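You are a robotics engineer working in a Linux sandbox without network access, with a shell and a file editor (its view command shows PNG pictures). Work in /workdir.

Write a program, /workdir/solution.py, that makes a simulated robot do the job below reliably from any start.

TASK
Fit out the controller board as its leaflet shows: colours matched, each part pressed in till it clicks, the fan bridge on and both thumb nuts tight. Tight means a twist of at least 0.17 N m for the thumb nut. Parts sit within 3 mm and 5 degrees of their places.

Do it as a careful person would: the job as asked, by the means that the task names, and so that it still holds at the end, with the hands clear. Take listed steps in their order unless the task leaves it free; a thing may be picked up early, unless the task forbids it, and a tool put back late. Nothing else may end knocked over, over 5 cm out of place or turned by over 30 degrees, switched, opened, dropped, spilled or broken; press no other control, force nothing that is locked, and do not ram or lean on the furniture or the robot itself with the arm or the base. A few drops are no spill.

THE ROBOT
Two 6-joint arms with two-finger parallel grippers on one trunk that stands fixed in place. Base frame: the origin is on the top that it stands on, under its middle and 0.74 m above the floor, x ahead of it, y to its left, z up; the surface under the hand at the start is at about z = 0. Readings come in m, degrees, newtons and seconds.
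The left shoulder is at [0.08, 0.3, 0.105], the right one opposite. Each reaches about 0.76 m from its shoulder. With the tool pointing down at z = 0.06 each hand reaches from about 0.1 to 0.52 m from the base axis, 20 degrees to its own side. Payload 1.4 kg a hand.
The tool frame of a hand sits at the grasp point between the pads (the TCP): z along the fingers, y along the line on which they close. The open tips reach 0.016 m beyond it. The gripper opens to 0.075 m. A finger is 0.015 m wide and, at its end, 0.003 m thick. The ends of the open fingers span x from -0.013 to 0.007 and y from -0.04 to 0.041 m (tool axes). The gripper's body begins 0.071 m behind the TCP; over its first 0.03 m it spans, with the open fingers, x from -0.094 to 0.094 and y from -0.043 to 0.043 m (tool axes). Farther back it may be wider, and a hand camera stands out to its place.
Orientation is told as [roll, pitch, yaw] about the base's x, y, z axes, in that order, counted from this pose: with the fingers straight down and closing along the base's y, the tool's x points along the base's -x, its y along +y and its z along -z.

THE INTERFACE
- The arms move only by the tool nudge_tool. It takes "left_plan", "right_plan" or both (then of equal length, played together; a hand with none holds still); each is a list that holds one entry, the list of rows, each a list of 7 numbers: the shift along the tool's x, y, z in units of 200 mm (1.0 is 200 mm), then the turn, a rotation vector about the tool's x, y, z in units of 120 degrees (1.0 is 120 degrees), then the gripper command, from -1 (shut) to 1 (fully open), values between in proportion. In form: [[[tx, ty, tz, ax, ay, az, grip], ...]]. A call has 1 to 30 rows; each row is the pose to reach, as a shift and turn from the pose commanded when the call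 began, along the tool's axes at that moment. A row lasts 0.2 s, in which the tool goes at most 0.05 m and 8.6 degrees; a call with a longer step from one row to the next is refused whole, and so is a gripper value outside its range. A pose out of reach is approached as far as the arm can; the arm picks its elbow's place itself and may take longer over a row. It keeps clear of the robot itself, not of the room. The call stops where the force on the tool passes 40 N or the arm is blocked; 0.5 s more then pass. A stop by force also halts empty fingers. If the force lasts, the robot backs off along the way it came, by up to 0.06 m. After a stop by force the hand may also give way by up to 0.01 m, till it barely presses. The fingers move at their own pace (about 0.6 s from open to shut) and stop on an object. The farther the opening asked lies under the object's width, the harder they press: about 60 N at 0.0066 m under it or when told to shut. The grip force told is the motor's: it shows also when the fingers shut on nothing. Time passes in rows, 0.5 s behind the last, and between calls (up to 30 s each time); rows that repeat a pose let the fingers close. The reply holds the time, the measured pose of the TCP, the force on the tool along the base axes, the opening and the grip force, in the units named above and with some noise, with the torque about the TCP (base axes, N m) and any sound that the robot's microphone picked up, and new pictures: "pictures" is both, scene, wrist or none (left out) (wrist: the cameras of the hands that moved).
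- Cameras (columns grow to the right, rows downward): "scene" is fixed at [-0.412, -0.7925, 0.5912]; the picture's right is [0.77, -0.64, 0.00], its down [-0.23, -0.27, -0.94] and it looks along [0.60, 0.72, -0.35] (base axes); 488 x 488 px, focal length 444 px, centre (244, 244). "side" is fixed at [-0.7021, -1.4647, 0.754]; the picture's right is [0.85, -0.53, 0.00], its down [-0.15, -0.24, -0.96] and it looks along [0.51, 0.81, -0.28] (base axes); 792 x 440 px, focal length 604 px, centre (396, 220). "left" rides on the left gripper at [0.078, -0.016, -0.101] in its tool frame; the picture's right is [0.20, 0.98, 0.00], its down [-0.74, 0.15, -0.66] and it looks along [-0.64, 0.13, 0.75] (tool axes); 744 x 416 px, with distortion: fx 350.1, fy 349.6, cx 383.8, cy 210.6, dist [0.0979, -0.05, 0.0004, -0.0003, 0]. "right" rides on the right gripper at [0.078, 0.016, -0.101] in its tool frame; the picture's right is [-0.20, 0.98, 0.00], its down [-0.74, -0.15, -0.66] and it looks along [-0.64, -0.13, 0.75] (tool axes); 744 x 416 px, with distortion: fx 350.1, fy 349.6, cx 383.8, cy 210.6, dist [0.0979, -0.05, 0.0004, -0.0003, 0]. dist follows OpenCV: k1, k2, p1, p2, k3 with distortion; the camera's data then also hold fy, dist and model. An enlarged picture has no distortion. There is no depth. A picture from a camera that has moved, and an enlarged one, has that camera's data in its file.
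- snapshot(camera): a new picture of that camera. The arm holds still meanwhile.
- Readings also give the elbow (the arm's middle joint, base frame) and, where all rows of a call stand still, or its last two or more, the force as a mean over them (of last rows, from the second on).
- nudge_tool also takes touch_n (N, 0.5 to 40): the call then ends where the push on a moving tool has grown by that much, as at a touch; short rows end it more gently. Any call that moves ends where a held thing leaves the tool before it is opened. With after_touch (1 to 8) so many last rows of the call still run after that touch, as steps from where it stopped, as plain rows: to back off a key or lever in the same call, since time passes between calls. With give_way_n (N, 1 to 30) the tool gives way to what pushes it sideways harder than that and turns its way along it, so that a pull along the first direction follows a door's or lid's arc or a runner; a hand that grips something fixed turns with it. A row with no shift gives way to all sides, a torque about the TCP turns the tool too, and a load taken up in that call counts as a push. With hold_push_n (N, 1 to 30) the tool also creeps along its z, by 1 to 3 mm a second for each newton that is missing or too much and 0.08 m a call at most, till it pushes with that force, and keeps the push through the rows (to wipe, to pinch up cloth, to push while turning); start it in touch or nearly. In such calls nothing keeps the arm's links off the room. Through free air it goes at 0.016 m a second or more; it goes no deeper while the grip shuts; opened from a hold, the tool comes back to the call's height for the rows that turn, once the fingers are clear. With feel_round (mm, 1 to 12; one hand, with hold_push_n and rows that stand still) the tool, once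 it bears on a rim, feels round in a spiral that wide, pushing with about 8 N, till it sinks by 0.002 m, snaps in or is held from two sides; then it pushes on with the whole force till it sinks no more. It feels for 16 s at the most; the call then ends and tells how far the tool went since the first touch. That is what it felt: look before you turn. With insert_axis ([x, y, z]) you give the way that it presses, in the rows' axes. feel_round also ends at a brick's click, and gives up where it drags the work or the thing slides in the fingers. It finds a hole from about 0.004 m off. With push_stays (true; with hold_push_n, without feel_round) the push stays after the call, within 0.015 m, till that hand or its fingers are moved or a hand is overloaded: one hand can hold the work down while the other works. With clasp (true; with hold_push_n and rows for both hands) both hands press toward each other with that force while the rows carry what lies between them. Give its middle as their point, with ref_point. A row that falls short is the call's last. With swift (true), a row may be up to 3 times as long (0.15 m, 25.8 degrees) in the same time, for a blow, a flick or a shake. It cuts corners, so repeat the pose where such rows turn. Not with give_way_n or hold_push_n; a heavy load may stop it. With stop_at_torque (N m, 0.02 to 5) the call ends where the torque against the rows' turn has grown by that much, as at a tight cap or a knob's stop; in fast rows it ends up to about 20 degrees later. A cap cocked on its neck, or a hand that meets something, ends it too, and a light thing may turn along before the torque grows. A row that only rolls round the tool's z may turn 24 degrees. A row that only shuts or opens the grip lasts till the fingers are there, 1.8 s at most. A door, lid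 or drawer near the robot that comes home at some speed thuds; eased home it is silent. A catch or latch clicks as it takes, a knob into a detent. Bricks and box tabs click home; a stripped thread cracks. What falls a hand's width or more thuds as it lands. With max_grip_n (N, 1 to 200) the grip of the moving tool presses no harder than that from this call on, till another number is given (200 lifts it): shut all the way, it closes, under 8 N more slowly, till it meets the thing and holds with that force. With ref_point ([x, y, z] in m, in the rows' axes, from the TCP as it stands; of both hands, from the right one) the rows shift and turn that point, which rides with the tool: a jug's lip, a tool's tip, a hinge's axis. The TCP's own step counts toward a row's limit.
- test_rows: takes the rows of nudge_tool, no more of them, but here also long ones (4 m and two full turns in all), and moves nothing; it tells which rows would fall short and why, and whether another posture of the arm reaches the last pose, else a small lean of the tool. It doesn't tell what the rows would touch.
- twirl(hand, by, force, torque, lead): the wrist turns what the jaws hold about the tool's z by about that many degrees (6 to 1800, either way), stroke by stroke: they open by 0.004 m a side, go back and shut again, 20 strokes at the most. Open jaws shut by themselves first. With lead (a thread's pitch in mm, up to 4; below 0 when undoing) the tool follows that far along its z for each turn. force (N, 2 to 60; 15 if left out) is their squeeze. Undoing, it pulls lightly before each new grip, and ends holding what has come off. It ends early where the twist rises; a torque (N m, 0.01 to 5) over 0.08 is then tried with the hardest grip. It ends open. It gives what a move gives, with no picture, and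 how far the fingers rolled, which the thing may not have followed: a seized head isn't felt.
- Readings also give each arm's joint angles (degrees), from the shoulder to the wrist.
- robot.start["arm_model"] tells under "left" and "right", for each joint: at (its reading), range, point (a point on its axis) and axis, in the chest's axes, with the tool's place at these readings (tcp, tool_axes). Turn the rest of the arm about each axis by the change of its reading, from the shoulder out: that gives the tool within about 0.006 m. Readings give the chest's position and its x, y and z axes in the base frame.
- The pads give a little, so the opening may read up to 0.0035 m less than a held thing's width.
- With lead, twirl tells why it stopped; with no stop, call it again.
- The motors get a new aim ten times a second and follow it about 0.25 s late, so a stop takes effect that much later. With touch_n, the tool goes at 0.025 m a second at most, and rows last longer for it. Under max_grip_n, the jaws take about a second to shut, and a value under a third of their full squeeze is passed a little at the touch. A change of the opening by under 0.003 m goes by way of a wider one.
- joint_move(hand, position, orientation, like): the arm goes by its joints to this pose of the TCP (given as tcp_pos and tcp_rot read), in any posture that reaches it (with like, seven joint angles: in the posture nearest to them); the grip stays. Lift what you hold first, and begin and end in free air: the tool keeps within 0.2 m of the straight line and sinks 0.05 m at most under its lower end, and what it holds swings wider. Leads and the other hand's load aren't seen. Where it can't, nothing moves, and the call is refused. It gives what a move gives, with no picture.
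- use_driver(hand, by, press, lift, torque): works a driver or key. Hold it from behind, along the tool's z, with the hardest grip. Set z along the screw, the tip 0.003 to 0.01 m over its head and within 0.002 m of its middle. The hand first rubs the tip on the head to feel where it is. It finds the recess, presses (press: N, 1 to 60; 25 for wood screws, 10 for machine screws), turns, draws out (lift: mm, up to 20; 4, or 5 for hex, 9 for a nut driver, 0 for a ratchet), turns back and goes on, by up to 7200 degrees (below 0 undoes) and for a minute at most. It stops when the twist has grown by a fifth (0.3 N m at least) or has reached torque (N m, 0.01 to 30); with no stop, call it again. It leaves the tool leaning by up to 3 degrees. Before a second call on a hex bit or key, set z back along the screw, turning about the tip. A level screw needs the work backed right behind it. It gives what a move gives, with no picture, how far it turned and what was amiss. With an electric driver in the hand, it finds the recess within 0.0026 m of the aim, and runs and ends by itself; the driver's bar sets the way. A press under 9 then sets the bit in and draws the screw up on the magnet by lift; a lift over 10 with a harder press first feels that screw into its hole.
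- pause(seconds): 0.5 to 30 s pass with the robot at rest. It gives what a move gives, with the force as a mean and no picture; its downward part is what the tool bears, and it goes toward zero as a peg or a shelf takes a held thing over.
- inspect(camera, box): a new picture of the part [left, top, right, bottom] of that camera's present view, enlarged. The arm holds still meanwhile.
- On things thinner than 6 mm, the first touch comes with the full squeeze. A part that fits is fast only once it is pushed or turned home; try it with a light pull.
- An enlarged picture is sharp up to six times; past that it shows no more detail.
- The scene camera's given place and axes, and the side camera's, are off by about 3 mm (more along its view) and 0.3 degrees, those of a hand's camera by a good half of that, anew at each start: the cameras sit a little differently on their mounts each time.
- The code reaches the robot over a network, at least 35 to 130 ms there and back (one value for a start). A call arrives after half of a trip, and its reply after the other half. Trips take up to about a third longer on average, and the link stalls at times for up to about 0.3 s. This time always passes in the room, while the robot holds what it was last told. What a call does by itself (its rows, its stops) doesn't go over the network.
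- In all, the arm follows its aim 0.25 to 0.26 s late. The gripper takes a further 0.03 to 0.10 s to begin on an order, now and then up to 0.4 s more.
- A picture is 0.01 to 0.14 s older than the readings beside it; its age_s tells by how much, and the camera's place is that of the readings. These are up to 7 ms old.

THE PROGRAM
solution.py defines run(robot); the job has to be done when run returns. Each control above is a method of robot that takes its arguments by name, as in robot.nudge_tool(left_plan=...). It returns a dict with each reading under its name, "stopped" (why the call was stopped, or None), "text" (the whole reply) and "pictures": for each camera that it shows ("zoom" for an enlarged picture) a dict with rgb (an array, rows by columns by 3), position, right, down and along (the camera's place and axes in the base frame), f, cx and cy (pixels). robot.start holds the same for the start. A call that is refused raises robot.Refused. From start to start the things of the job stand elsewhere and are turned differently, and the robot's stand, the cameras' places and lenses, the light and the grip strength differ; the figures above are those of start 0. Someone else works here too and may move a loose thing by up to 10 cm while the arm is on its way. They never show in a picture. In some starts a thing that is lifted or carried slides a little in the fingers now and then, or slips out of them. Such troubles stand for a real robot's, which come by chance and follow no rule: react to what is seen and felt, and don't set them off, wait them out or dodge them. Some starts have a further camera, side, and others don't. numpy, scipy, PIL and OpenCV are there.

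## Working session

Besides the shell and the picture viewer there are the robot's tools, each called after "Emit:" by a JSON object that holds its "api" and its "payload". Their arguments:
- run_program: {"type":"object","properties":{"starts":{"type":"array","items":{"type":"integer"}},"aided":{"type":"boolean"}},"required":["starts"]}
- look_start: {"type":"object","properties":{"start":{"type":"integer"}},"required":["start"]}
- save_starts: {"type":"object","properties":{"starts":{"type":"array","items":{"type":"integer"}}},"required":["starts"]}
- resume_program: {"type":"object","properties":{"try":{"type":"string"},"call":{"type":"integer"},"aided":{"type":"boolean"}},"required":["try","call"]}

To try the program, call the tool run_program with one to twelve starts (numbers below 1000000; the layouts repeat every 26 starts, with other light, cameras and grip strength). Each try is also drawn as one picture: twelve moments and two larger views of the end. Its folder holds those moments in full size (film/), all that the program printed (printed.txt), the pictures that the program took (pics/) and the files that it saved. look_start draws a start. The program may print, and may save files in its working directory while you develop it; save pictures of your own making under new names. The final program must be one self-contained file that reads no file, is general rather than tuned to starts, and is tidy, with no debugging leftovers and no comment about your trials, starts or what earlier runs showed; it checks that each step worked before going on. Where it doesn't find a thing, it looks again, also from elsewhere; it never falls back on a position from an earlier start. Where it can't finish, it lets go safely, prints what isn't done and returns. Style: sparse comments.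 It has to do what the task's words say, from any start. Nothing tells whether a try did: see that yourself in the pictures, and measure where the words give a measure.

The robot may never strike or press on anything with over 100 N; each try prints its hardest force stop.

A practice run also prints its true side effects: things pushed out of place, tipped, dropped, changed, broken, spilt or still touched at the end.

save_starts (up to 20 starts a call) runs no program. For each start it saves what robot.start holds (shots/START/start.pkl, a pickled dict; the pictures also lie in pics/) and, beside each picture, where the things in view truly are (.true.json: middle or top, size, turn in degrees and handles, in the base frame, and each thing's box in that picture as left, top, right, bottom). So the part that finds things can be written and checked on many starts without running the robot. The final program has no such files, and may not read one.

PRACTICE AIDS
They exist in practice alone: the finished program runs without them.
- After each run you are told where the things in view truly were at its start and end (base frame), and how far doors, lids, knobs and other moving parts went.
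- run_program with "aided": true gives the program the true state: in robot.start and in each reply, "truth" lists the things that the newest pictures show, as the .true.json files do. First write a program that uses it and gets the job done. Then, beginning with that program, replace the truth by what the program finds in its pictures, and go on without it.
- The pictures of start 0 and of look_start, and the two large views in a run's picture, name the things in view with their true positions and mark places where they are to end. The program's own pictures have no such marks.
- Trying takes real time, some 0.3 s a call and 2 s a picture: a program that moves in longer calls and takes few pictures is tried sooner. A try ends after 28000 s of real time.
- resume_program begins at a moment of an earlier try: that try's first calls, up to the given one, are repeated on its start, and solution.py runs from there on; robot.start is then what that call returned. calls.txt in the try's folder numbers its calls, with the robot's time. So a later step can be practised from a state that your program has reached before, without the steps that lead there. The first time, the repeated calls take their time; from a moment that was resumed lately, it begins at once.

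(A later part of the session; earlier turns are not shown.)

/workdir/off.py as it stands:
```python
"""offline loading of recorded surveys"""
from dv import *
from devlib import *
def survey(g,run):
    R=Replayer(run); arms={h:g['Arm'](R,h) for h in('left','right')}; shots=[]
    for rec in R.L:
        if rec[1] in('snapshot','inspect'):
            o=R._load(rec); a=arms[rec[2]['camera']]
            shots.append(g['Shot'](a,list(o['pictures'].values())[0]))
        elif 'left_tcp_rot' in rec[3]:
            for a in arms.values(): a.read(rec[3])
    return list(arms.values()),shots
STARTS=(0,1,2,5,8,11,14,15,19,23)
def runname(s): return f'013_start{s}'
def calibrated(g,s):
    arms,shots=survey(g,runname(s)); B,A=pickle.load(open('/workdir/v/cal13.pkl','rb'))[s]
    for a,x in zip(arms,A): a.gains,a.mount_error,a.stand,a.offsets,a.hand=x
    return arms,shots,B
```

```bash
cd /workdir && cat src/i_plan.py t12.py
```

```text
# ---------------------------------------------------------------- planning grasps and ways

HOVER = 0.025
SLACK = 0.010
REGRASP = 3.0
PAD = np.array([[x, 0, z] for z in np.arange(15.25, 0, -1.5) for x in np.arange(5.5, -5 - 0.82 * (15 - z), -1.5)]) * MM
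TIPS = np.array([[7, 0, 16], [-5, 0, 16], [-18, 0, 0]]) * MM
HEELS = np.array([[-98, 0, -52], [103, 0, -93]]) * MM
ROOMY = 0.07
Grasp = namedtuple("Grasp", "key tool width opening cost landing flips")
Move = namedtuple("Move", "cost arm grasp source target final")


def hand_points():
    """Points on the gripper: each with the finger that it follows, and whether it lies near the tips."""
    rows = [np.c_[points, np.full(len(points), side), np.full(len(points), fine)]
            for side in FINGERS for fine, points in ((1, Shape(finger_pieces(side, FINGER_ENDS)).skin(3.5)),
                                                     (0, Shape(finger_pieces(side, FINGER_ROOTS)).skin(11)))]
    rows += [np.pad(shape.skin(15), ((0, 0), (0, 2))) for shape in (PALM, CAMERA_CASE)]
    rows = np.float32(np.vstack(rows))
    rows[:, 2] += (rows[:, 2] > 0.014) * 0.0014
    return rows[:, :3], rows[:, 3], rows[:, 4] > 0


HAND, HAND_SIDES, HAND_FINE = hand_points()


def hand_at(tools, openings):
    spread = np.float32(np.multiply.outer(openings / 2 * np.ones(len(tools)), HAND_SIDES))
    tools = np.float32(tools)
    return HAND @ tools[:, :3, :3].transpose(0, 2, 1) + tools[:, None, :3, 3] + spread[..., None] * tools[:, None, :3, 1]


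def lying(kind, turn):
    """The pose of a kind turned like this, with its lowest point on the table and its middle over the origin."""
    return frame(turn, -np.r_[(turn @ kind.shape.centre)[:2], (kind.shape.corners @ turn[2]).min()])


@functools.cache
def grasp_on(kind, grip, axis, sign, lean, tilts=(0, 0), lift=0):
    """The best grasp at this lean in the part's frame, for a part tilted so when taken and when set down."""
    width, depth, low, high, x = kind.grips[grip]
    closing, across = sign * np.eye(3)[axis], np.eye(3)[1 - axis]
    along = rot(closing * lean * DEG) @ -Z
    turn = np.c_[cross(closing, along), closing, along]
    middle, half = np.array([x, 0, (low + high) / 2]), np.array([width, depth, high - low]) / 2
    if any(tilts):
        middle[2], half[2] = (high + FOOT) / 2, (high - FOOT) / 2 + FOOT * (kind in (*HEAT_SINKS, NUT))
    steps = np.array(list(itertools.product(np.arange(-15, 15.1, 1), np.arange(-15, 15.1, 0.5)))) * MM
    origins = middle - turn @ PAD.mean(0) + steps @ [across, Z]
    floors = [lying(kind, rot(closing * tilt * DEG)) for tilt in tilts]
    for floor, (points, least) in itertools.product(floors, ((TIPS, 2 * MM if any(tilts) else low + lift * MM), (HEELS, 4 * MM))):
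        origins = origins[apply(floor, origins[:, None] + points @ turn.T)[..., 2].min(1) > least - 1e-6]
    pads = origins[:, None] + PAD @ turn.T - middle
    touching = (np.abs(pads) <= half).all(2)
    area = touching.sum(1) * 1.5 ** 2
    aside = np.abs((touching * (pads @ across)).sum(1)) / np.maximum(touching.sum(1), 1)
    costs = np.abs(area - 130) / 130 + np.maximum(60 - area, 0) / 15 + aside / (4 * MM) + 0.04 * lift + 99 * (area < 35)
    if costs.min(initial=99) < 99:
        return Grasp((grip, axis, sign, lean, 0), frame(turn, origins[costs.argmin()]), 2 * half[axis], 2 * half[axis] + SLACK,
                     costs.min(), floors[1], round(abs(tilts[1]) / 90))


def upright_grasps(kind):
    choices = itertools.product(range(len(kind.grips)), (0, 1), (1, -1), range(-40, 31, 10), [(0, 0)], (0, 2.5))
    return list(filter(None, (grasp_on(kind, *choice) for choice in choices)))


def skewed(grasp, angle):
    """The grasp with one finger lower than the other, which keeps the hand's body away from things."""
    pivot, opening = apply(grasp.tool, PAD.mean(0)), (grasp.opening + 0.015 * abs(np.sin(angle * DEG))) / np.cos(angle * DEG)
    tool = shifted(frame(rot(cross(grasp.tool[:3, 1], Z) * angle * DEG)) @ shifted(grasp.tool, -pivot), pivot)
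    lowest = min(apply(tool, TIPS + Y * side * (opening / 2 + 3 * MM))[:, 2].min() for side in (-1, 1))
    topples = grasp.width < 0.015 and pivot[2] > 0.015
    return grasp._replace(key=(*grasp.key[:4], angle), tool=shifted(tool, -Z * min(lowest - 2 * MM, 2 * MM)), opening=opening,
                          cost=grasp.cost + abs(angle) / 20 * (4 if topples else 1))


def righting_grasps(kind, pose):
    """The grasps that turn a tipped part a quarter turn toward upright, or only move it."""
    found = []
    for axis, sign in itertools.product((0, 1), (1, -1)):
        closing = sign * np.eye(3)[axis]
        if abs(pose[2, :3] @ closing) < 0.45:
            tilt = -5 * round(np.arctan2(cross(Z, pose[2, :3]) @ closing, pose[2, 2]) / (5 * DEG))
            foot = kind.shape.pieces[0].corners[:, 1 - axis].max()
            spare = min(5 * round(np.arctan2(foot, kind.shape.centre[2]) / (11 * DEG)), 15)
            ends = [(tilt, spare * np.sign(tilt))] if abs(tilt) < 125 else [(side * abs(tilt), side * 100) for side in (-1, 1)]
            found += [grasp_on(kind, 0, axis, sign, lean - start, (start, int(end))) for start, end in ends
                      for lean in range(-45, 41, 5) if -56 < lean - start + end < 46]
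            found += [grasp_on(kind, 0, axis, sign, lean - tilt, (tilt, tilt)) for lean in range(-40, 31, 10)]
    return list(filter(None, found))


def body_clearance(arm, joints, points):
    """How far the points stay from the arm's own column and upper arm, the mast and the other arm."""
    def from_line(start, end):
        along = (end - start)[:, None]
        offsets = points - start[:, None]
        share = np.clip((offsets * along).sum(2) / (along ** 2).sum(2), 0, 1)
        return np.linalg.norm(offsets - share[..., None] * along, axis=2).min(1)

    base, shoulder, elbow = np.moveaxis(apply(arm.stand, links(joints)[0][:, :3]), 1, 0)
    return np.min([from_line(base, shoulder), from_line(shoulder, elbow), from_line(0 * base + MAST, 0 * base + MAST + Z) - 0.015,
                   from_line(base * [1, -1, 1], base * [1, -1, 1] + Z) - 0.06], 0)


class Ground:
    """The heights of everything on the table, widened by several margins."""

    def __init__(self, clutter, bodies):
        known = body_heights(bodies)
        sure, most = np.maximum(known, np.minimum(clutter, 0.015 + clutter / 2)), np.maximum(known, clutter)
        self.sure = np.array([sure, widened(sure, 1), widened(sure, 3)])
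        self.most = np.array([widened(most, 3), widened(most, 6)])

    def costs(self, arm, tools, openings, hover=HOVER):
        """What speaks against each tool pose, come to from above; infinite where it is out of reach."""
        shape, tools = tools.shape[:-2], tools.reshape(-1, 4, 4)
        openings, costs = np.broadcast_to(openings, shape).ravel(), np.full(len(tools), np.inf)
        steep = np.flatnonzero(tools[:, 2, 2] < -0.5)
        joints = arm.joints_for(np.array([tools[steep], shifted(tools[steep], Z * hover)]))
        margins = np.minimum(joints - JOINT_RANGE[0], JOINT_RANGE[1] - joints).min(0)
        margins[:, 2] = np.minimum(margins[:, 2], (joints[..., 2].min(0) - 16 * DEG) / 2)
        margins = margins.min(1)
        usable = np.flatnonzero(margins > 3 * DEG)
        for batch in np.array_split(usable, len(usable) // 500 + 1) if len(usable) else ():
            points = hand_at(tools[steep[batch]], openings[steep[batch]])
            cells, heights, coarse = map_cells(points), points[..., 2], np.int8(~HAND_FINE)
            hit, graze, near = (np.maximum(depth, 0).max(1) / MM for depth in (
                self.sure[(coarse, *cells)] - heights, self.sure[(coarse + 1, *cells)] - heights + 0.5 * MM,
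                self.most[(coarse, *cells)] - heights + 5 * MM * coarse))
            crowding = np.maximum(ROOMY - body_clearance(arm, joints[0, batch], points[:, ~HAND_FINE][:, ::5]), 0) / 0.014
            costs[steep[batch]] = (
                np.minimum(hit, 2) * 4 + np.minimum(hit, 30) * 0.5 + np.minimum(graze, 6) * 0.5 + np.minimum(near, 25) * 0.05
                + crowding ** 2 + np.maximum(1 - margins[batch] / (12 * DEG), 0) + 2 * (1 + tools[steep[batch], 2, 2])
                + np.where((heights.min(1) < 0.5 * MM) | (crowding > 3.2), np.inf, 0))
        return costs.reshape(shape)

    def clearings(self, kind, start, end, count):
        """Level frames on free spots of the table along the way, in all turns, with a cost for each spot."""
        spots = level_grid(np.array([0.12, -0.54, 0]), 0.01, (40, 109)).reshape(-1, 3)
        room = ndimage.distance_transform_edt(self.most[0] == 0)[map_cells(spots)] * CELL - 0.4 * kind.shape.radius
        reach = np.hypot(spots[:, 0] - 0.06, np.abs(spots[:, 1]) - 0.3)
        costs = (sum(np.linalg.norm(spots[:, :2] - pose[:2, 3], axis=1) for pose in (start, end)) * 2
                 + 12 * np.maximum(0.06 - room, 0) + 8 * np.maximum(np.abs(reach - 0.32) - 0.1, 0))
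        costs[room < min(0.6 * kind.shape.radius + 0.008, 0.02)] = np.inf
        frames, found = [], []
        while len(frames) < count and np.isfinite(costs.min()):
            spot = spots[costs.argmin()]
            frames.append([frame(rot(Z * yaw * DEG), spot) for yaw in range(0, 360, 20)])
            found.append(costs.min())
            costs[np.linalg.norm(spots - spot, axis=1) < 0.055] = np.inf
        return np.reshape(frames, (-1, 18, 4, 4)), np.array(found)[:, None] - min(found, default=0)

    def landing_costs(self, arm, kind, places, tool, opening):
        """What speaks against setting a part, held with this tool pose in its frame, down at each place."""
        points = kind.shape.skin(12) @ np.swapaxes(places[..., :3, :3], -1, -2) + places[..., None, :3, 3]
        return self.costs(arm, places @ tool, opening) + np.where(self.most[(0, *map_cells(points))].max(-1) > 0, np.inf, 0)

    def plan(self, arms, kind, pose, goal, banned):
        """The first moves of the ways to bring a part to its goal, by way of the table if need be; the cheapest first."""
        def rated(grasps, poses):
            tools, openings = np.array([grasp.tool for grasp in grasps]), np.array([grasp.opening for grasp in grasps])
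            return [(arm, grasp, costs) for arm in arms
                    for grasp, costs in zip(grasps, self.costs(arm, poses @ tools[:, None], openings[:, None]))]

        def picks(grasps):
            found = [Move(costs.min() + grasp.cost, arm, grasp, sources[costs.argmin()], None, False)
                     for arm, grasp, costs in rated(grasps, sources)]
            return [move._replace(cost=np.inf) if (move.arm, move.grasp.key) in banned else move for move in found]

        def cheapest(moves, count):
            return sorted((move for move in moves if np.isfinite(move.cost)), key=lambda move: move.cost)[:count]

        sources, goals, plain = pose @ kind.turns if upright(pose) else pose[None], goal @ kind.turns, upright_grasps(kind)
        puts = []
        for arm, grasp, costs in rated(plain, goals):
            if kind is NUT:
                strokes = np.cumprod([np.roll(costs, k) < 6 for k in range(1, 13)], 0).sum(0)
                costs = costs + (6 / (strokes + 0.5) if grasp.key[3] == 0 else np.inf)
            puts.append(Move(costs.min() + (min(grasp.key[3], 0) / 30) ** 2, arm, grasp, None, goals[costs.argmin()], True))
        firsts = picks(plain if upright(pose) else righting_grasps(kind, pose) or plain)
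        moves = cheapest([put._replace(cost=pick.cost + put.cost, source=pick.source)
                          for pick, put in zip(firsts, puts) if upright(pose)], 12)
        if moves and moves[0].cost < REGRASP + 1:
            return moves
        if upright(pose) and min(move.cost for move in firsts) > 2:
            firsts += picks([skewed(grasp, angle) for grasp in plain[::2] for angle in (-26, -18, -10, 10, 18, 26)])
        spots, detours = self.clearings(kind, pose, goal, 24)
        onward = np.full(spots.shape[:2], np.inf)
        for arm in arms:
            lasts = cheapest([put._replace(cost=put.cost + put.grasp.cost) for put in puts if put.arm is arm], 64)
            for put in lasts[:4] + lasts[4::6]:
                onward = np.minimum(onward, put.cost + self.costs(arm, spots @ put.grasp.landing @ put.grasp.tool, put.grasp.opening))
        for flips in range(3 if len(spots) else 0):
            for move in cheapest([move for move in firsts if move.grasp.flips == flips], 24):
                places = spots @ move.grasp.landing
                costs = (self.landing_costs(move.arm, kind, places, move.grasp.tool, move.grasp.opening) + detours
                         + (onward.min(1, keepdims=True) + 12 * flips if flips else onward))
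                moves.append(move._replace(cost=move.cost + costs.min() + REGRASP, target=places.reshape(-1, 4, 4)[costs.argmin()]))
        return cheapest(moves, 30)

    def route(self, arm, start, end, opening, load):
        """Joint angles that lead from start to end, lifted over what is in the way."""
        def along(stations):
            return np.vstack([np.linspace(a, b, int(np.abs(b - a).max() / (5 * DEG)) + 2) for a, b in zip(stations, stations[1:])])

        def turned(joints, limit):
            return np.r_[arm.sign * max(arm.sign * joints[0], -limit * DEG), UNFOLDED, joints[5]]

        def room_on(path):
            room = body_clearance(arm, path, hand_at(arm.pose_at(path), opening)[:, ~HAND_FINE][:, ::5])
            return min(room.min() + 0.003, ROOMY, room[0], room[-1])

        ways = [[]] + [[turned(start, limit), turned(end, limit)] for limit in (140, 60, 30)]
        ways += [[np.r_[way[0][0], start[1:]], *way, np.r_[way[1][0], end[1:]]] for way in ways[2:]]
        path = max((along([start, *way, end]) for way in ways), key=room_on)
        lifts = np.arange(0, 0.125, 0.015)
        raised = arm.joints_for(np.array([shifted(arm.pose_at(path), Z * lift) for lift in lifts]))
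        raised = np.clip(raised, JOINT_RANGE[0] + [1, 1, 20, 1, 1, 1] * np.array(DEG), JOINT_RANGE[1] - DEG)
        raised[0] = path
        tools = arm.pose_at(raised.reshape(-1, 6))
        points = np.hstack([hand_at(tools, opening)[:, ::2], load @ tools[:, :3, :3].transpose(0, 2, 1) + tools[:, None, :3, 3]])
        room = (points[..., 2] - self.most[(1, *map_cells(points))]).min(1).reshape(len(lifts), -1)
        levels = ndimage.maximum_filter1d(np.minimum(room, 0.012).argmax(0), 5)
        rise, sink = raised[1:levels[0] + 1, 0], raised[levels[-1]::-1, -1]
        return [*rise, *rise[-1:], *raised[levels, np.arange(len(path))][1:], *sink]

    def outlooks(self, arm, point, distances):
        """Joint angles from which the camera sees the point clear of the fingers, with their costs."""
        turns = [rot(Z * yaw * DEG) @ DOWN @ rot(Y * lean * DEG) for yaw in range(0, 360, 20) for lean in range(-50, 31, 10)]
        tools = np.array([frame(turn, point - turn @ [0.01, 0, distance]) for turn in turns for distance in distances])
        costs = self.costs(arm, shifted(tools, -0.02 * Z), WIDE_OPEN)
        order = np.argsort(costs)[:np.count_nonzero(costs < 3)]
        return arm.joints_for(tools[order]), costs[order]
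from off import *
import sys
load_src(globals(),'j'); dev=print
INV=pickle.load(open('v/inv13.pkl','rb')); K={k.name:k for k in KINDS}; ims=[]
for s in map(int,sys.argv[1:]):
    arms,shots,B=calibrated(globals(),s); U,clutter=INV[s]; U=[[K[n],P] for n,P in U]; done=[]; t0=time.time()
    for S in SEATS:
        k=S.kind; c=[u for u in U if u[0] is k and not any(u is d for d in done)]
        if not c: continue
        u=min(c,key=lambda u:u[1][:3,3]@B[:3,0]); G=Ground(clutter,[(BOARD.shape,B)]+[(ARM_FOOT,a.foot) for a in arms]+[(v[0].shape,v[1]) for v in U if v is not u])
        for i in range(4):
            t=time.time(); M=G.plan(arms,k,u[1],B@S.pose,set())
            if not M: print(s,k.name,'NONE'); break
            m=M[0]; T=m.source@m.grasp.tool; c=body_clearance(m.arm,m.arm.joints_for(T[None]),hand_at(T[None],m.grasp.opening)[:,~HAND_FINE])[0]
            if m.cost>3 or i: print(s,'  '*i,k.name,u[1][:2,3].round(2).tolist(),round(u[1][2,2],2),'cost',round(m.cost,1),m.final,m.arm.side,m.grasp.key,'clear',round(c*1e3),round(time.time()-t),'s')
            if m.final: break
            r=max(k.rests,key=lambda r:max(((r@tn)[2,:3]@m.target[2,:3]) for tn in k.turns)); tn=max(k.turns,key=lambda tn:(r@tn)[2,:3]@m.target[2,:3])
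            R=Rotation.align_vectors(Z,m.target[:3,:3]@(r@tn)[2,:3])[0].as_matrix()@m.target[:3,:3]
            u[1]=shifted(lying(k,R),apply(m.target,k.shape.centre)*[1,1,0])
        done.append(u); u[1]=B@S.pose
```

```bash
cd /workdir && cat src/j_look.py
```

```text
# ---------------------------------------------------------------- keeping track of the bench

PARKED = (-40, -10, 90, 85, 90, 0)
SURVEY = ([(turn, 0, 90, 85, 130, -100) for turn in (-20, 15, 50, 80)]
          + [(turn, 0, 90, 85, 50, 100) for turn in (30, 0, -30, -60)])
NARROW = 0.004
Seat = namedtuple("Seat", "kind pose depth needs")


def seat_at(kind, x, y, z=0.0, depth=RIM, needs=None):
    return Seat(kind, frame(place=np.array([x, y, z]) * MM), depth * MM, needs)


SEATS = [
    *(seat_at(kind, x, 44) for kind, x in zip(DRIVERS, COLUMNS)),
    *(seat_at(kind, x, 49, 17.9, 3.9, below) for kind, x, below in zip(HEAT_SINKS, COLUMNS, DRIVERS)),
    *(seat_at(TERMINAL, x, -52) for x in COLUMNS),
    seat_at(RELAY, -4, -8), seat_at(PROCESSOR, -66, -8),
    *(seat_at(kind, x, -8) for kind, x in zip(FUSES, FUSE_COLUMNS)),
    seat_at(BRIDGE, 0, 44, STANDOFF, STUD),
    *(seat_at(NUT, x, y, STANDOFF + STUD - 2.3, 2.3, BRIDGE) for x, y in STUD_PLACES),
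]


class Failed(Exception):
    """A step did not work out."""


class Part:
    """A loose part, with the grasps that have failed on it where it lies."""

    def __init__(self, match):
        self.kind, self.pose, self.merit = match.kind, match.pose, match.merit
        self.banned = set()

    @property
    def middle(self):
        return apply(self.pose, self.kind.shape.centre)


class Bench:
    """Knows where the board, the parts and everything else stand, and moves the arms among them."""

    def __init__(self, robot):
        self.arms = [Arm(robot, side) for side in ("left", "right")]
        self.parts, self.fitted, self.refuted, self.assembly = [], [], [], BOARD.shape
        self.clutter = np.zeros(MAP.shape[:2], np.float32)
        self.calibration = self.working = None

    @property
    def board(self):
        return self.calibration.board

    def bodies(self, without=None):
        return ([(self.assembly, self.board)] + [(ARM_FOOT, arm.foot) for arm in self.arms]
                + [(part.kind.shape, part.pose) for part in self.parts if part is not without])

    def ground(self, without=None):
        return Ground(self.clutter, self.bodies(without))

    def mark_fitted(self, part, pose):
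        """Counts the part as one with the board, at this pose in the board's frame."""
        self.parts.remove(part)
        self.fitted.append(part.kind)
        self.assembly = Shape(self.assembly.pieces + [piece.placed(pose) for piece in part.kind.shape.pieces], 2.0)

    def travel(self, arm, joints, hold=None, settle=True):
        """Moves over everything to these joint angles, after parking the other arm."""
        if self.working not in (None, arm):
            self.park()
        self.working = arm
        load = apply(hold.pose, hold.part.kind.shape.skin(6)) if hold else np.zeros((0, 3))
        route = self.ground(hold and hold.part).route(arm, arm.joints, joints, max(arm.gap, arm.opening), load)
        try:
            arm.play(route + (arm.settling(joints) if settle else [joints]), pace=0.04 if hold else 0.048)
        except Halted:
            if not hold or hold.kept():
                passed = route[:np.abs(np.array(route) - arm.joints).max(1).argmin()]
                with contextlib.suppress(Halted):
                    arm.play(passed[:-5:-1])
            raise

    def park(self):
        if self.working:
            self.travel(self.working, self.working.posture(PARKED), settle=False)
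            self.working = None

    def sweep(self):
        """Pictures of the whole table from high above."""
        self.park()
        shots = []
        for arm in self.arms:
            arm.opening = NARROW
            for posture in SURVEY:
                with contextlib.suppress(Halted):
                    arm.play([arm.posture(posture)] * 2, pace=0.048)
                    shots.append(arm.snapshot())
            arm.play([arm.posture(PARKED)], pace=0.048)
        return shots

    def look_at_board(self, arm, count):
        """Pictures of the board from postures as unlike each other as can be."""
        options, _ = self.ground().outlooks(arm, self.board[:3, 3], (0.13, 0.2, 0.3))
        options = options[arm.pose_at(options)[:, 2, 3] > 0.12]
        chosen, shots = [arm.posture(posture) for posture in SURVEY], []
        for _ in range(count if len(options) else 0):
            unlikeness = np.linalg.norm((options[:, None] - chosen) * [1, 2, 2, 1, 1, 0.5], axis=2).min(1)
            chosen.append(options[unlikeness.argmax()])
        for joints in sorted(chosen[len(SURVEY):], key=lambda joints: joints[5]):
            with contextlib.suppress(Halted):
                self.travel(arm, joints, settle=False)
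                shots.append(arm.snapshot())
        return shots

    def take_stock(self, shots):
        """Finds the loose parts and whatever else stands on the table."""
        views = [shot.view() for shot in shots]
        wanted = [seat.kind for seat in SEATS]
        for kind in self.fitted:
            wanted.remove(kind)
        self.parts = []
        self.parts += map(Part, survey_parts(views, wanted, self.bodies(), self.refuted))
        self.clutter = clutter_heights(views, self.bodies())
        dev("stock", [(p.kind.name, round(float(p.merit), 2), round(float(p.pose[2, 2]), 2)) for p in self.parts if p.merit < .6 or p.pose[2, 2] < .999], len(self.parts))  #dev

    def prepare(self):
        """Finds the board, calibrates the arms on it and takes stock."""
        for arm in self.arms:
            arm.play([np.r_[arm.joints[0], arm.posture(PARKED)[1:5], arm.joints[5]]])
        for _ in range(2):
            shots = self.sweep()
            for arm in self.arms:
                arm.gains = balance([shot for shot in shots if shot.arm is arm])
                arm.mount_error += measure_mount(arm.first_shot)
            board = locate_board(shots)
            if board is not None:
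                break
        else:
            raise Failed("the board was not found")
        self.calibration = Calibration(self.arms, board)
        self.calibration.take(shots, 0.04)
        self.clutter = clutter_heights([shot.view() for shot in shots], self.bodies())
        closer = [shot for arm in self.arms for shot in self.look_at_board(arm, 5)]
        self.calibration.take(closer, 0.04)
        self.calibration.take(shots + closer, 0.015)
        dev_calibration(self)  #dev
        self.take_stock(shots + closer)

    def examine(self, arm, part):
        """Places the part anew by an enlarged picture; tells whether it was there."""
        shape = part.kind.shape
        shot = arm.snapshot() if part.kind is BRIDGE else arm.zoom(part.middle, shape.radius + 0.012)
        others = shot.gripper() + self.bodies(part)
        match = recognise([shot.view()], part.kind, part.middle, part.kind.rests[:1], others)
        if not match or match.merit < 0.8 or not upright(part.pose):
            match = recognise([shot.view()], part.kind, part.middle, part.kind.rests, others)
        dev_examine(shot, part, match, others)  #dev
        if not match or match.merit < 0.5:
            self.refuted.append((part.kind, part.middle))
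            return False
        part.pose = min(match.pose @ part.kind.turns, key=lambda pose: np.linalg.norm(step_between(part.pose, pose)[3:]))
        part.merit = match.merit
        return True

    def overlook(self, point, distance, skip=0):
        """Brings a camera over the point, from another side for each one skipped; gives its arm."""
        ground = self.ground()
        options = [(cost + 0.3 * np.abs(joints - arm.joints).max() + 0.5 * (arm is not self.working), arm, joints)
                   for arm in self.arms for joints, cost in zip(*ground.outlooks(arm, point, [distance]))]
        for _ in range(skip + 1):
            if not options:
                raise Failed("there is no way to look at it")
            _, arm, joints = min(options, key=lambda option: option[0])
            options = [option for option in options if option[1] is not arm or np.abs(option[2] - joints).max() > 50 * DEG]
        arm.opening = NARROW
        self.travel(arm, joints, settle=False)
        return arm

    def search(self, part):
        """Looks round the place where a part was last; gives it up if it isn't there."""
        shots = []
        for skip in range(3):
            with contextlib.suppress(Failed, Halted):
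                shots.append(self.overlook(part.middle * [1, 1, 0], 0.19, skip).snapshot())
                for match in survey_parts([shot.view() for shot in shots], [part.kind], self.bodies(part), self.refuted):
                    dev("found again", match.middle / MM, match.merit, match.pose[2, 2])  #dev
                    if match.merit > 0.55 - 0.05 * skip:
                        part.pose, part.merit, part.banned = match.pose, min(match.merit, 0.59), set()
                        return
        self.parts.remove(part)
```

```bash
cd /workdir && cat src/k_job.py
```

```text
# ---------------------------------------------------------------- fitting the parts

HELD = (0.0015, 0.0005, 0.0012, 0.01, 0.04, 0.015)
SLID = (0.004, 0.0005, 0.004, 0.01, 0.2, 0.015)
SPANS = (4, 3, 2, 1, 0.6)
TIGHT = 0.3


class Hold:
    """A part in a hand, with its pose in the tool's frame."""

    def __init__(self, arm, part, width, pose):
        self.arm, self.part, self.width, self.pose = arm, part, width, pose

    @property
    def place(self):
        return self.arm.pose @ self.pose

    def kept(self):
        return self.arm.gap > self.width - 0.005

    def joints_for(self, place):
        return self.arm.joints_for(place @ inv(self.pose))


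class Job(Bench):
    def __init__(self, robot):
        super().__init__(robot)
        self.hold = None

    def approach(self, part, seat):
        """Hovers over the part until its place and the plan for it hold; gives the move."""
        present = part.merit > 0.6 and upright(part.pose) or self.examine(self.overlook(part.middle, 0.08), part)
        for _ in range(4):
            if not present:
                self.search(part)
                raise Failed("it is not where it was")
            move = self.ground(part).plan(self.arms, part.kind, part.pose, self.board @ seat.pose, part.banned)
            dev("plan", part.kind.name, move.arm.side, "lean", move.grasp.lean, "w", move.grasp.width, "final", move.final, "cost", round(move.cost, 1))  #dev
            if not np.isfinite(move.cost):
                part.merit = 0
                raise Failed("there is no way to grasp it")
            arm, part.pose = move.arm, move.source
            arm.opening = move.grasp.width + SLACK
            with self.trying(part, move):
                self.travel(arm, arm.joints_for(shifted(part.pose @ move.grasp.tool, Z * HOVER)))
            present = self.examine(arm, part)
            change = step_between(move.source, part.pose)
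            near = np.linalg.norm(change[:3]) < 0.006 and np.linalg.norm(change[3:]) < 12 * DEG
            if present and near and self.ground(part).costs(arm, part.pose @ move.grasp.tool, arm.opening) < move.cost + 3:
                return move
        raise Failed("its place stays unclear")

    @contextlib.contextmanager
    def trying(self, part, move):
        """Rules a grasp out if it goes wrong."""
        try:
            yield
        except (Failed, Halted):
            part.banned.add(grasp_key(move.arm, move.grasp))
            raise

    def pick(self, part, move):
        arm, grasp = move.arm, move.grasp
        tool = part.pose @ grasp.tool
        above = arm.joints_for(shifted(tool, Z * HOVER))
        with self.trying(part, move):
            arm.play([above] + arm.line(arm.pose_at(above), shifted(tool, Z * 0.003)) + arm.settling(arm.joints_for(tool), 0.7))
            miss = step_between(tool, arm.pose)  #dev
            if np.linalg.norm(arm.pose[:3, 3] - tool[:3, 3]) > 0.005:
                raise Failed("the fingers met something")
            arm.grip(0)
            dev("picked", miss / POSE_UNITS, "gap", arm.gap, "w", grasp.width)  #dev
            if abs(arm.gap + MM - grasp.width) > 0.003:
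                raise Failed("the grasp missed")
        shift = (arm.pose[:3, 3] - tool[:3, 3]) @ tool[:3, :3] * [1, 0, 1]
        self.hold = Hold(arm, part, grasp.width, shifted(inv(grasp.tool), -shift))
        arm.play(arm.line(tool, shifted(tool, Z * HOVER)))

    def release(self):
        """Lets go where the hand is and draws it up."""
        arm, self.hold = self.working, None
        if arm.opening == 0:
            arm.play([arm.joints], pace=0.05)
            arm.grip(min(arm.gap + 0.008, WIDE_OPEN), max_grip_n=200)
        arm.play(arm.line(arm.pose, shifted(arm.pose, Z * HOVER)))

    def carry(self, place):
        hold = self.hold
        self.travel(hold.arm, hold.joints_for(place), hold)
        if not hold.kept():
            raise Failed("it slipped out")

    def sight(self):
        """Corrects the held part's pose by a picture; gives the board's pose as that picture shows it."""
        hold = self.hold
        arm, kind = hold.arm, hold.part.kind
        middle = apply(hold.place, kind.shape.centre * [1, 1, 0.5])
        shot = arm.snapshot() if kind is BRIDGE else arm.zoom(middle, kind.shape.radius + 0.016)
        view, tool, gripper = shot.view(), shot.tool(), shot.gripper(hold.width)

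        def fitted(guess, doubt):
            return Fit([view], kind.shape, tool @ guess, doubt, gripper + self.bodies(hold.part), SPANS, tool[:3, :3])

        fit = fitted(hold.pose, HELD)
        if fit.quality < 0.6:
            slides = [frame(rot(Y * turn * DEG), np.array([x, 0, z + 10]) * MM) @ frame(place=-10 * MM * Z) @ hold.pose
                      for turn in (-14, 0, 14) for x in (-5, 0, 5) for z in (0, 5)]
            rival = max((fitted(guess, SLID) for guess in slides), key=lambda fit: fit.quality * fit.count ** 0.5)
            dev("  rival", round(fit.quality, 2), round(rival.quality, 2))  #dev
            fit = rival if rival.quality > fit.quality + 0.12 else fit
        host = Fit([view], self.assembly, self.board, (0.003, 0.003, 0.0015, 0.004, 0.004, 0.01),
                   gripper + [(kind.shape, fit.pose)], SPANS)
        dev_sight(self, view, tool, hold.pose, fit, host)  #dev
        hold.pose = inv(tool) @ fit.pose
        return host.pose if host.count > 40 else self.board

    def set_down(self, place):
        hold = self.hold
        self.carry(shifted(place, Z * 0.008))
        self.sight()
        joints = hold.joints_for(place)
        hold.arm.play(hold.arm.settling(joints, 0.5) + [hold.arm.pushing(joints, -2 * Z)] * 2)
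        hold.part.pose, hold.part.banned = place, set()
        self.release()

    def put_back(self):
        """Sets the held part down on the nearest clear spot."""
        hold = self.hold
        ground, kind = self.ground(hold.part), hold.part.kind
        places, detours = ground.clearings(kind, kind.rests, hold.place, hold.place, 1500)
        costs = ground.costs(hold.arm, places @ inv(hold.pose), hold.width + SLACK) + detours + 2 * (1 - places[:, 2, 2])
        self.set_down(places[costs.argmin()] if np.isfinite(costs).any() else hold.part.pose)

    def enter(self, place, depth, attempt):
        """Lowers the held part into its place with a small circling; tells whether it clicked."""
        hold = self.hold
        swing = (1.5 + 0.6 * attempt) * MM
        twist = 0.7 * MM * attempt / max(hold.part.kind.shape.radius, 0.04)
        heights = np.r_[np.linspace(depth + 1.5 * MM, depth - 2.5 * MM, 12), np.linspace(depth - 3.5 * MM, -2 * MM, 4)]
        shares = np.r_[np.ones(12), np.linspace(1, 0, 4)]
        steps = [np.array([share * swing * np.cos(2.4 * k), share * swing * np.sin(2.4 * k), height, 0, 0, share * twist * np.sin(k)])
                 for k, (height, share) in enumerate(zip(heights, shares))]
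        text = hold.arm.play(hold.arm.settling(hold.joints_for(shifted(place, Z * (depth + 2.5 * MM))))[:-1]
                             + [hold.joints_for(stepped(place, step)) for step in steps])
        dev("entered", step_between(place, hold.place) / POSE_UNITS, hold.arm.reply[hold.arm.side + "_ft_force"], "snap" in text)  #dev
        return "snap" in text

    def press(self, place, depth):
        """Pushes the held part down, harder and harder while it is in its socket; tells whether it clicked."""
        arm = self.hold.arm
        joints = arm.joints
        for force in (9, 19, 25, 32):
            text = arm.play([arm.pushing(joints, -Z * force)] * 2)
            dev("  press", force, step_between(place, self.hold.place)[:3] / MM, arm.reply[arm.side + "_ft_force"], [l for l in text.split("\n") if "heard" in l])  #dev
            if "snap" in text:
                return True
            if force > 15 and self.hold.place[2, 3] - place[2, 3] > depth - 3 * MM + 1.5 * MM:
                break
        return False

    def lies_home(self, seat, turn, tolerance):
        """Tells by a picture whether the held part is down all over."""
        arm = self.hold.arm
        arm.play([arm.pushing(arm.joints, -2 * Z)] * 2)
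        place, corners = self.sight() @ seat.pose @ turn, seat.kind.shape.corners
        dev("  home", step_between(place, self.hold.place) / POSE_UNITS)  #dev
        return (apply(self.hold.place, corners) - apply(place, corners))[:, 2].max() < tolerance

    def roll(self, tool, middle):
        """Joint angles along the free clockwise roll of the tool round the upright line through the middle."""
        hold = self.hold
        turns = np.array([frame(rot(Z * turn * DEG)) for turn in range(240, -241, -8)])
        tools = shifted(turns @ shifted(tool, -middle), middle)
        free = np.flatnonzero(self.ground(hold.part).costs(hold.arm, tools, hold.width + SLACK, 0.002) < 6)
        if not len(free):
            raise Failed("there is no room to turn it")
        runs = np.split(free, np.flatnonzero(np.diff(free) > 1) + 1)
        return list(hold.arm.joints_for(tools[min(runs, key=lambda run: np.abs(run - 30).min())]))

    def catch_thread(self):
        """Gives the held nut its first turn under a light push; tells by a light pull whether it holds."""
        arm = self.hold.arm
        arm.play([arm.pushing(arm.joints, -4 * Z)] * 2)
        stroke = [arm.joints] + [joints for joints in self.roll(arm.pose, self.hold.place[:3, 3]) if joints[5] > arm.joints[5]]
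        arm.play([arm.pushing(joints, -3 * Z) for joints in stroke[:16]])
        low, joints = arm.pose[2, 3], arm.joints
        arm.play([arm.pushing(joints, 5.5 * Z)] * 3)
        dev("  pull", len(stroke), (arm.pose[2, 3] - low) / MM)  #dev
        caught = arm.pose[2, 3] - low < 0.0033
        if caught:
            arm.play([joints])
        return caught

    def tighten(self):
        """Runs the nut down stroke by stroke, then twists it until the wrist feels it tight."""
        arm, width = self.hold.arm, self.hold.width
        middle = np.r_[self.hold.place[:2, 3], self.board[2, 3] + (STANDOFF + 2.4 + 6.5 + 16) * MM]
        tool = frame(rot(Z * (yaw_of(arm.pose) + np.pi)) @ DOWN, middle) @ frame(place=0.002 * X)
        stroke, idle, snug = self.roll(tool, middle), [0.1], False
        for _ in range(400 // max(len(stroke) - 1, 4)):
            arm.play([arm.joints])
            arm.grip(width + 0.008)
            arm.play([joints for joints in stroke[:0:-1] if joints[5] < arm.joints[5]] + stroke[:1] * 2)
            arm.grip(0, max_grip_n=200 if snug else 25)
            if not self.hold.kept():
                raise Failed("the nut is gone")
            if snug:
                for joints in stroke[1:8]:
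                    arm.play([joints] * 3)
                    dev("  twist", arm.twist, np.median(idle))  #dev
                    if arm.twist > np.median(idle) + TIGHT:
                        return
            try:
                arm.play(stroke[8:] if snug else stroke, stop_at_torque=0.2)
                idle.append(arm.twist)
                snug = False
            except Halted:
                snug = True
            dev("  stroke", len(stroke), snug, arm.twist, (arm.pose[:3, 3] - middle) / MM)  #dev
        raise Failed("the nut does not get tight")

    def insert(self, seat, target):
        hold, turn = self.hold, inv(self.board @ seat.pose) @ target
        for attempt in range(4):
            self.carry(shifted(target, Z * (seat.depth + 0.005)))
            place = self.sight() @ seat.pose @ turn
            clicked = self.enter(place, seat.depth, attempt)
            if seat.kind is NUT:
                done = self.catch_thread()
            elif seat.kind is BRIDGE:
                done = self.lies_home(seat, turn, 0.003)
            else:
                done = clicked or self.press(place, seat.depth) or self.lies_home(seat, turn, 0.0005)
            if not hold.kept():
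                raise Failed("it slipped out")
            if done:
                dev_seated(self, seat, turn)  #dev
                break
            hold.arm.play(hold.arm.line(hold.arm.pose, shifted(hold.arm.pose, Z * (seat.depth + 0.004))))
        else:
            raise Failed("it does not go in")
        try:
            if seat.kind is NUT:
                self.tighten()
        finally:
            self.mark_fitted(hold.part, seat.pose @ turn)
            self.release()

    def recover(self):
        """Leaves the hand empty and clear, and finds a part that fell."""
        hold = self.hold
        for _ in range(2):
            if self.hold and self.hold.kept():
                with contextlib.suppress(Failed, Halted):
                    self.put_back()
        lost = self.hold and self.hold.part
        if lost:
            lost.pose, lost.merit = hold.place, 0
        if self.working and (lost or self.working.pose[2, 3] < 0.07):
            with contextlib.suppress(Halted):
                self.release()
        if lost:
            self.search(lost)

    def fill(self, seat):
        """Gets a part into the seat; gives None, or why that did not work."""
        count, sweeps, trouble = len(self.fitted), 0, "it was not found"
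        for _ in range(10):
            loose = [part for part in self.parts if part.kind is seat.kind]
            try:
                if loose:
                    part = min(loose, key=lambda part: (len(part.banned), part.middle @ self.board[:3, 0]))
                    move = self.approach(part, seat)
                    self.pick(part, move)
                    if move.final:
                        return self.insert(seat, move.target)
                    self.set_down(move.target)
                elif sweeps < 2:
                    sweeps += 1
                    self.take_stock(self.sweep())
            except (Failed, Halted) as error:
                dev("TROUBLE", seat.kind.name, repr(error))  #dev
                trouble = str(error)
                self.recover()
                if len(self.fitted) > count:
                    break
        return trouble


def run(robot):
    job = Job(robot)
    try:
        job.prepare()
    except (Failed, Halted) as error:
        print(f"Nothing is fitted: {error}.")
        return
    for seat in SEATS:
        trouble = job.fill(seat) if seat.needs in (None, *job.fitted) else f"the {seat.needs.name} is missing"
        if trouble:
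            print(f"Not done: {seat.kind.name} ({trouble}).")
    job.park()
```

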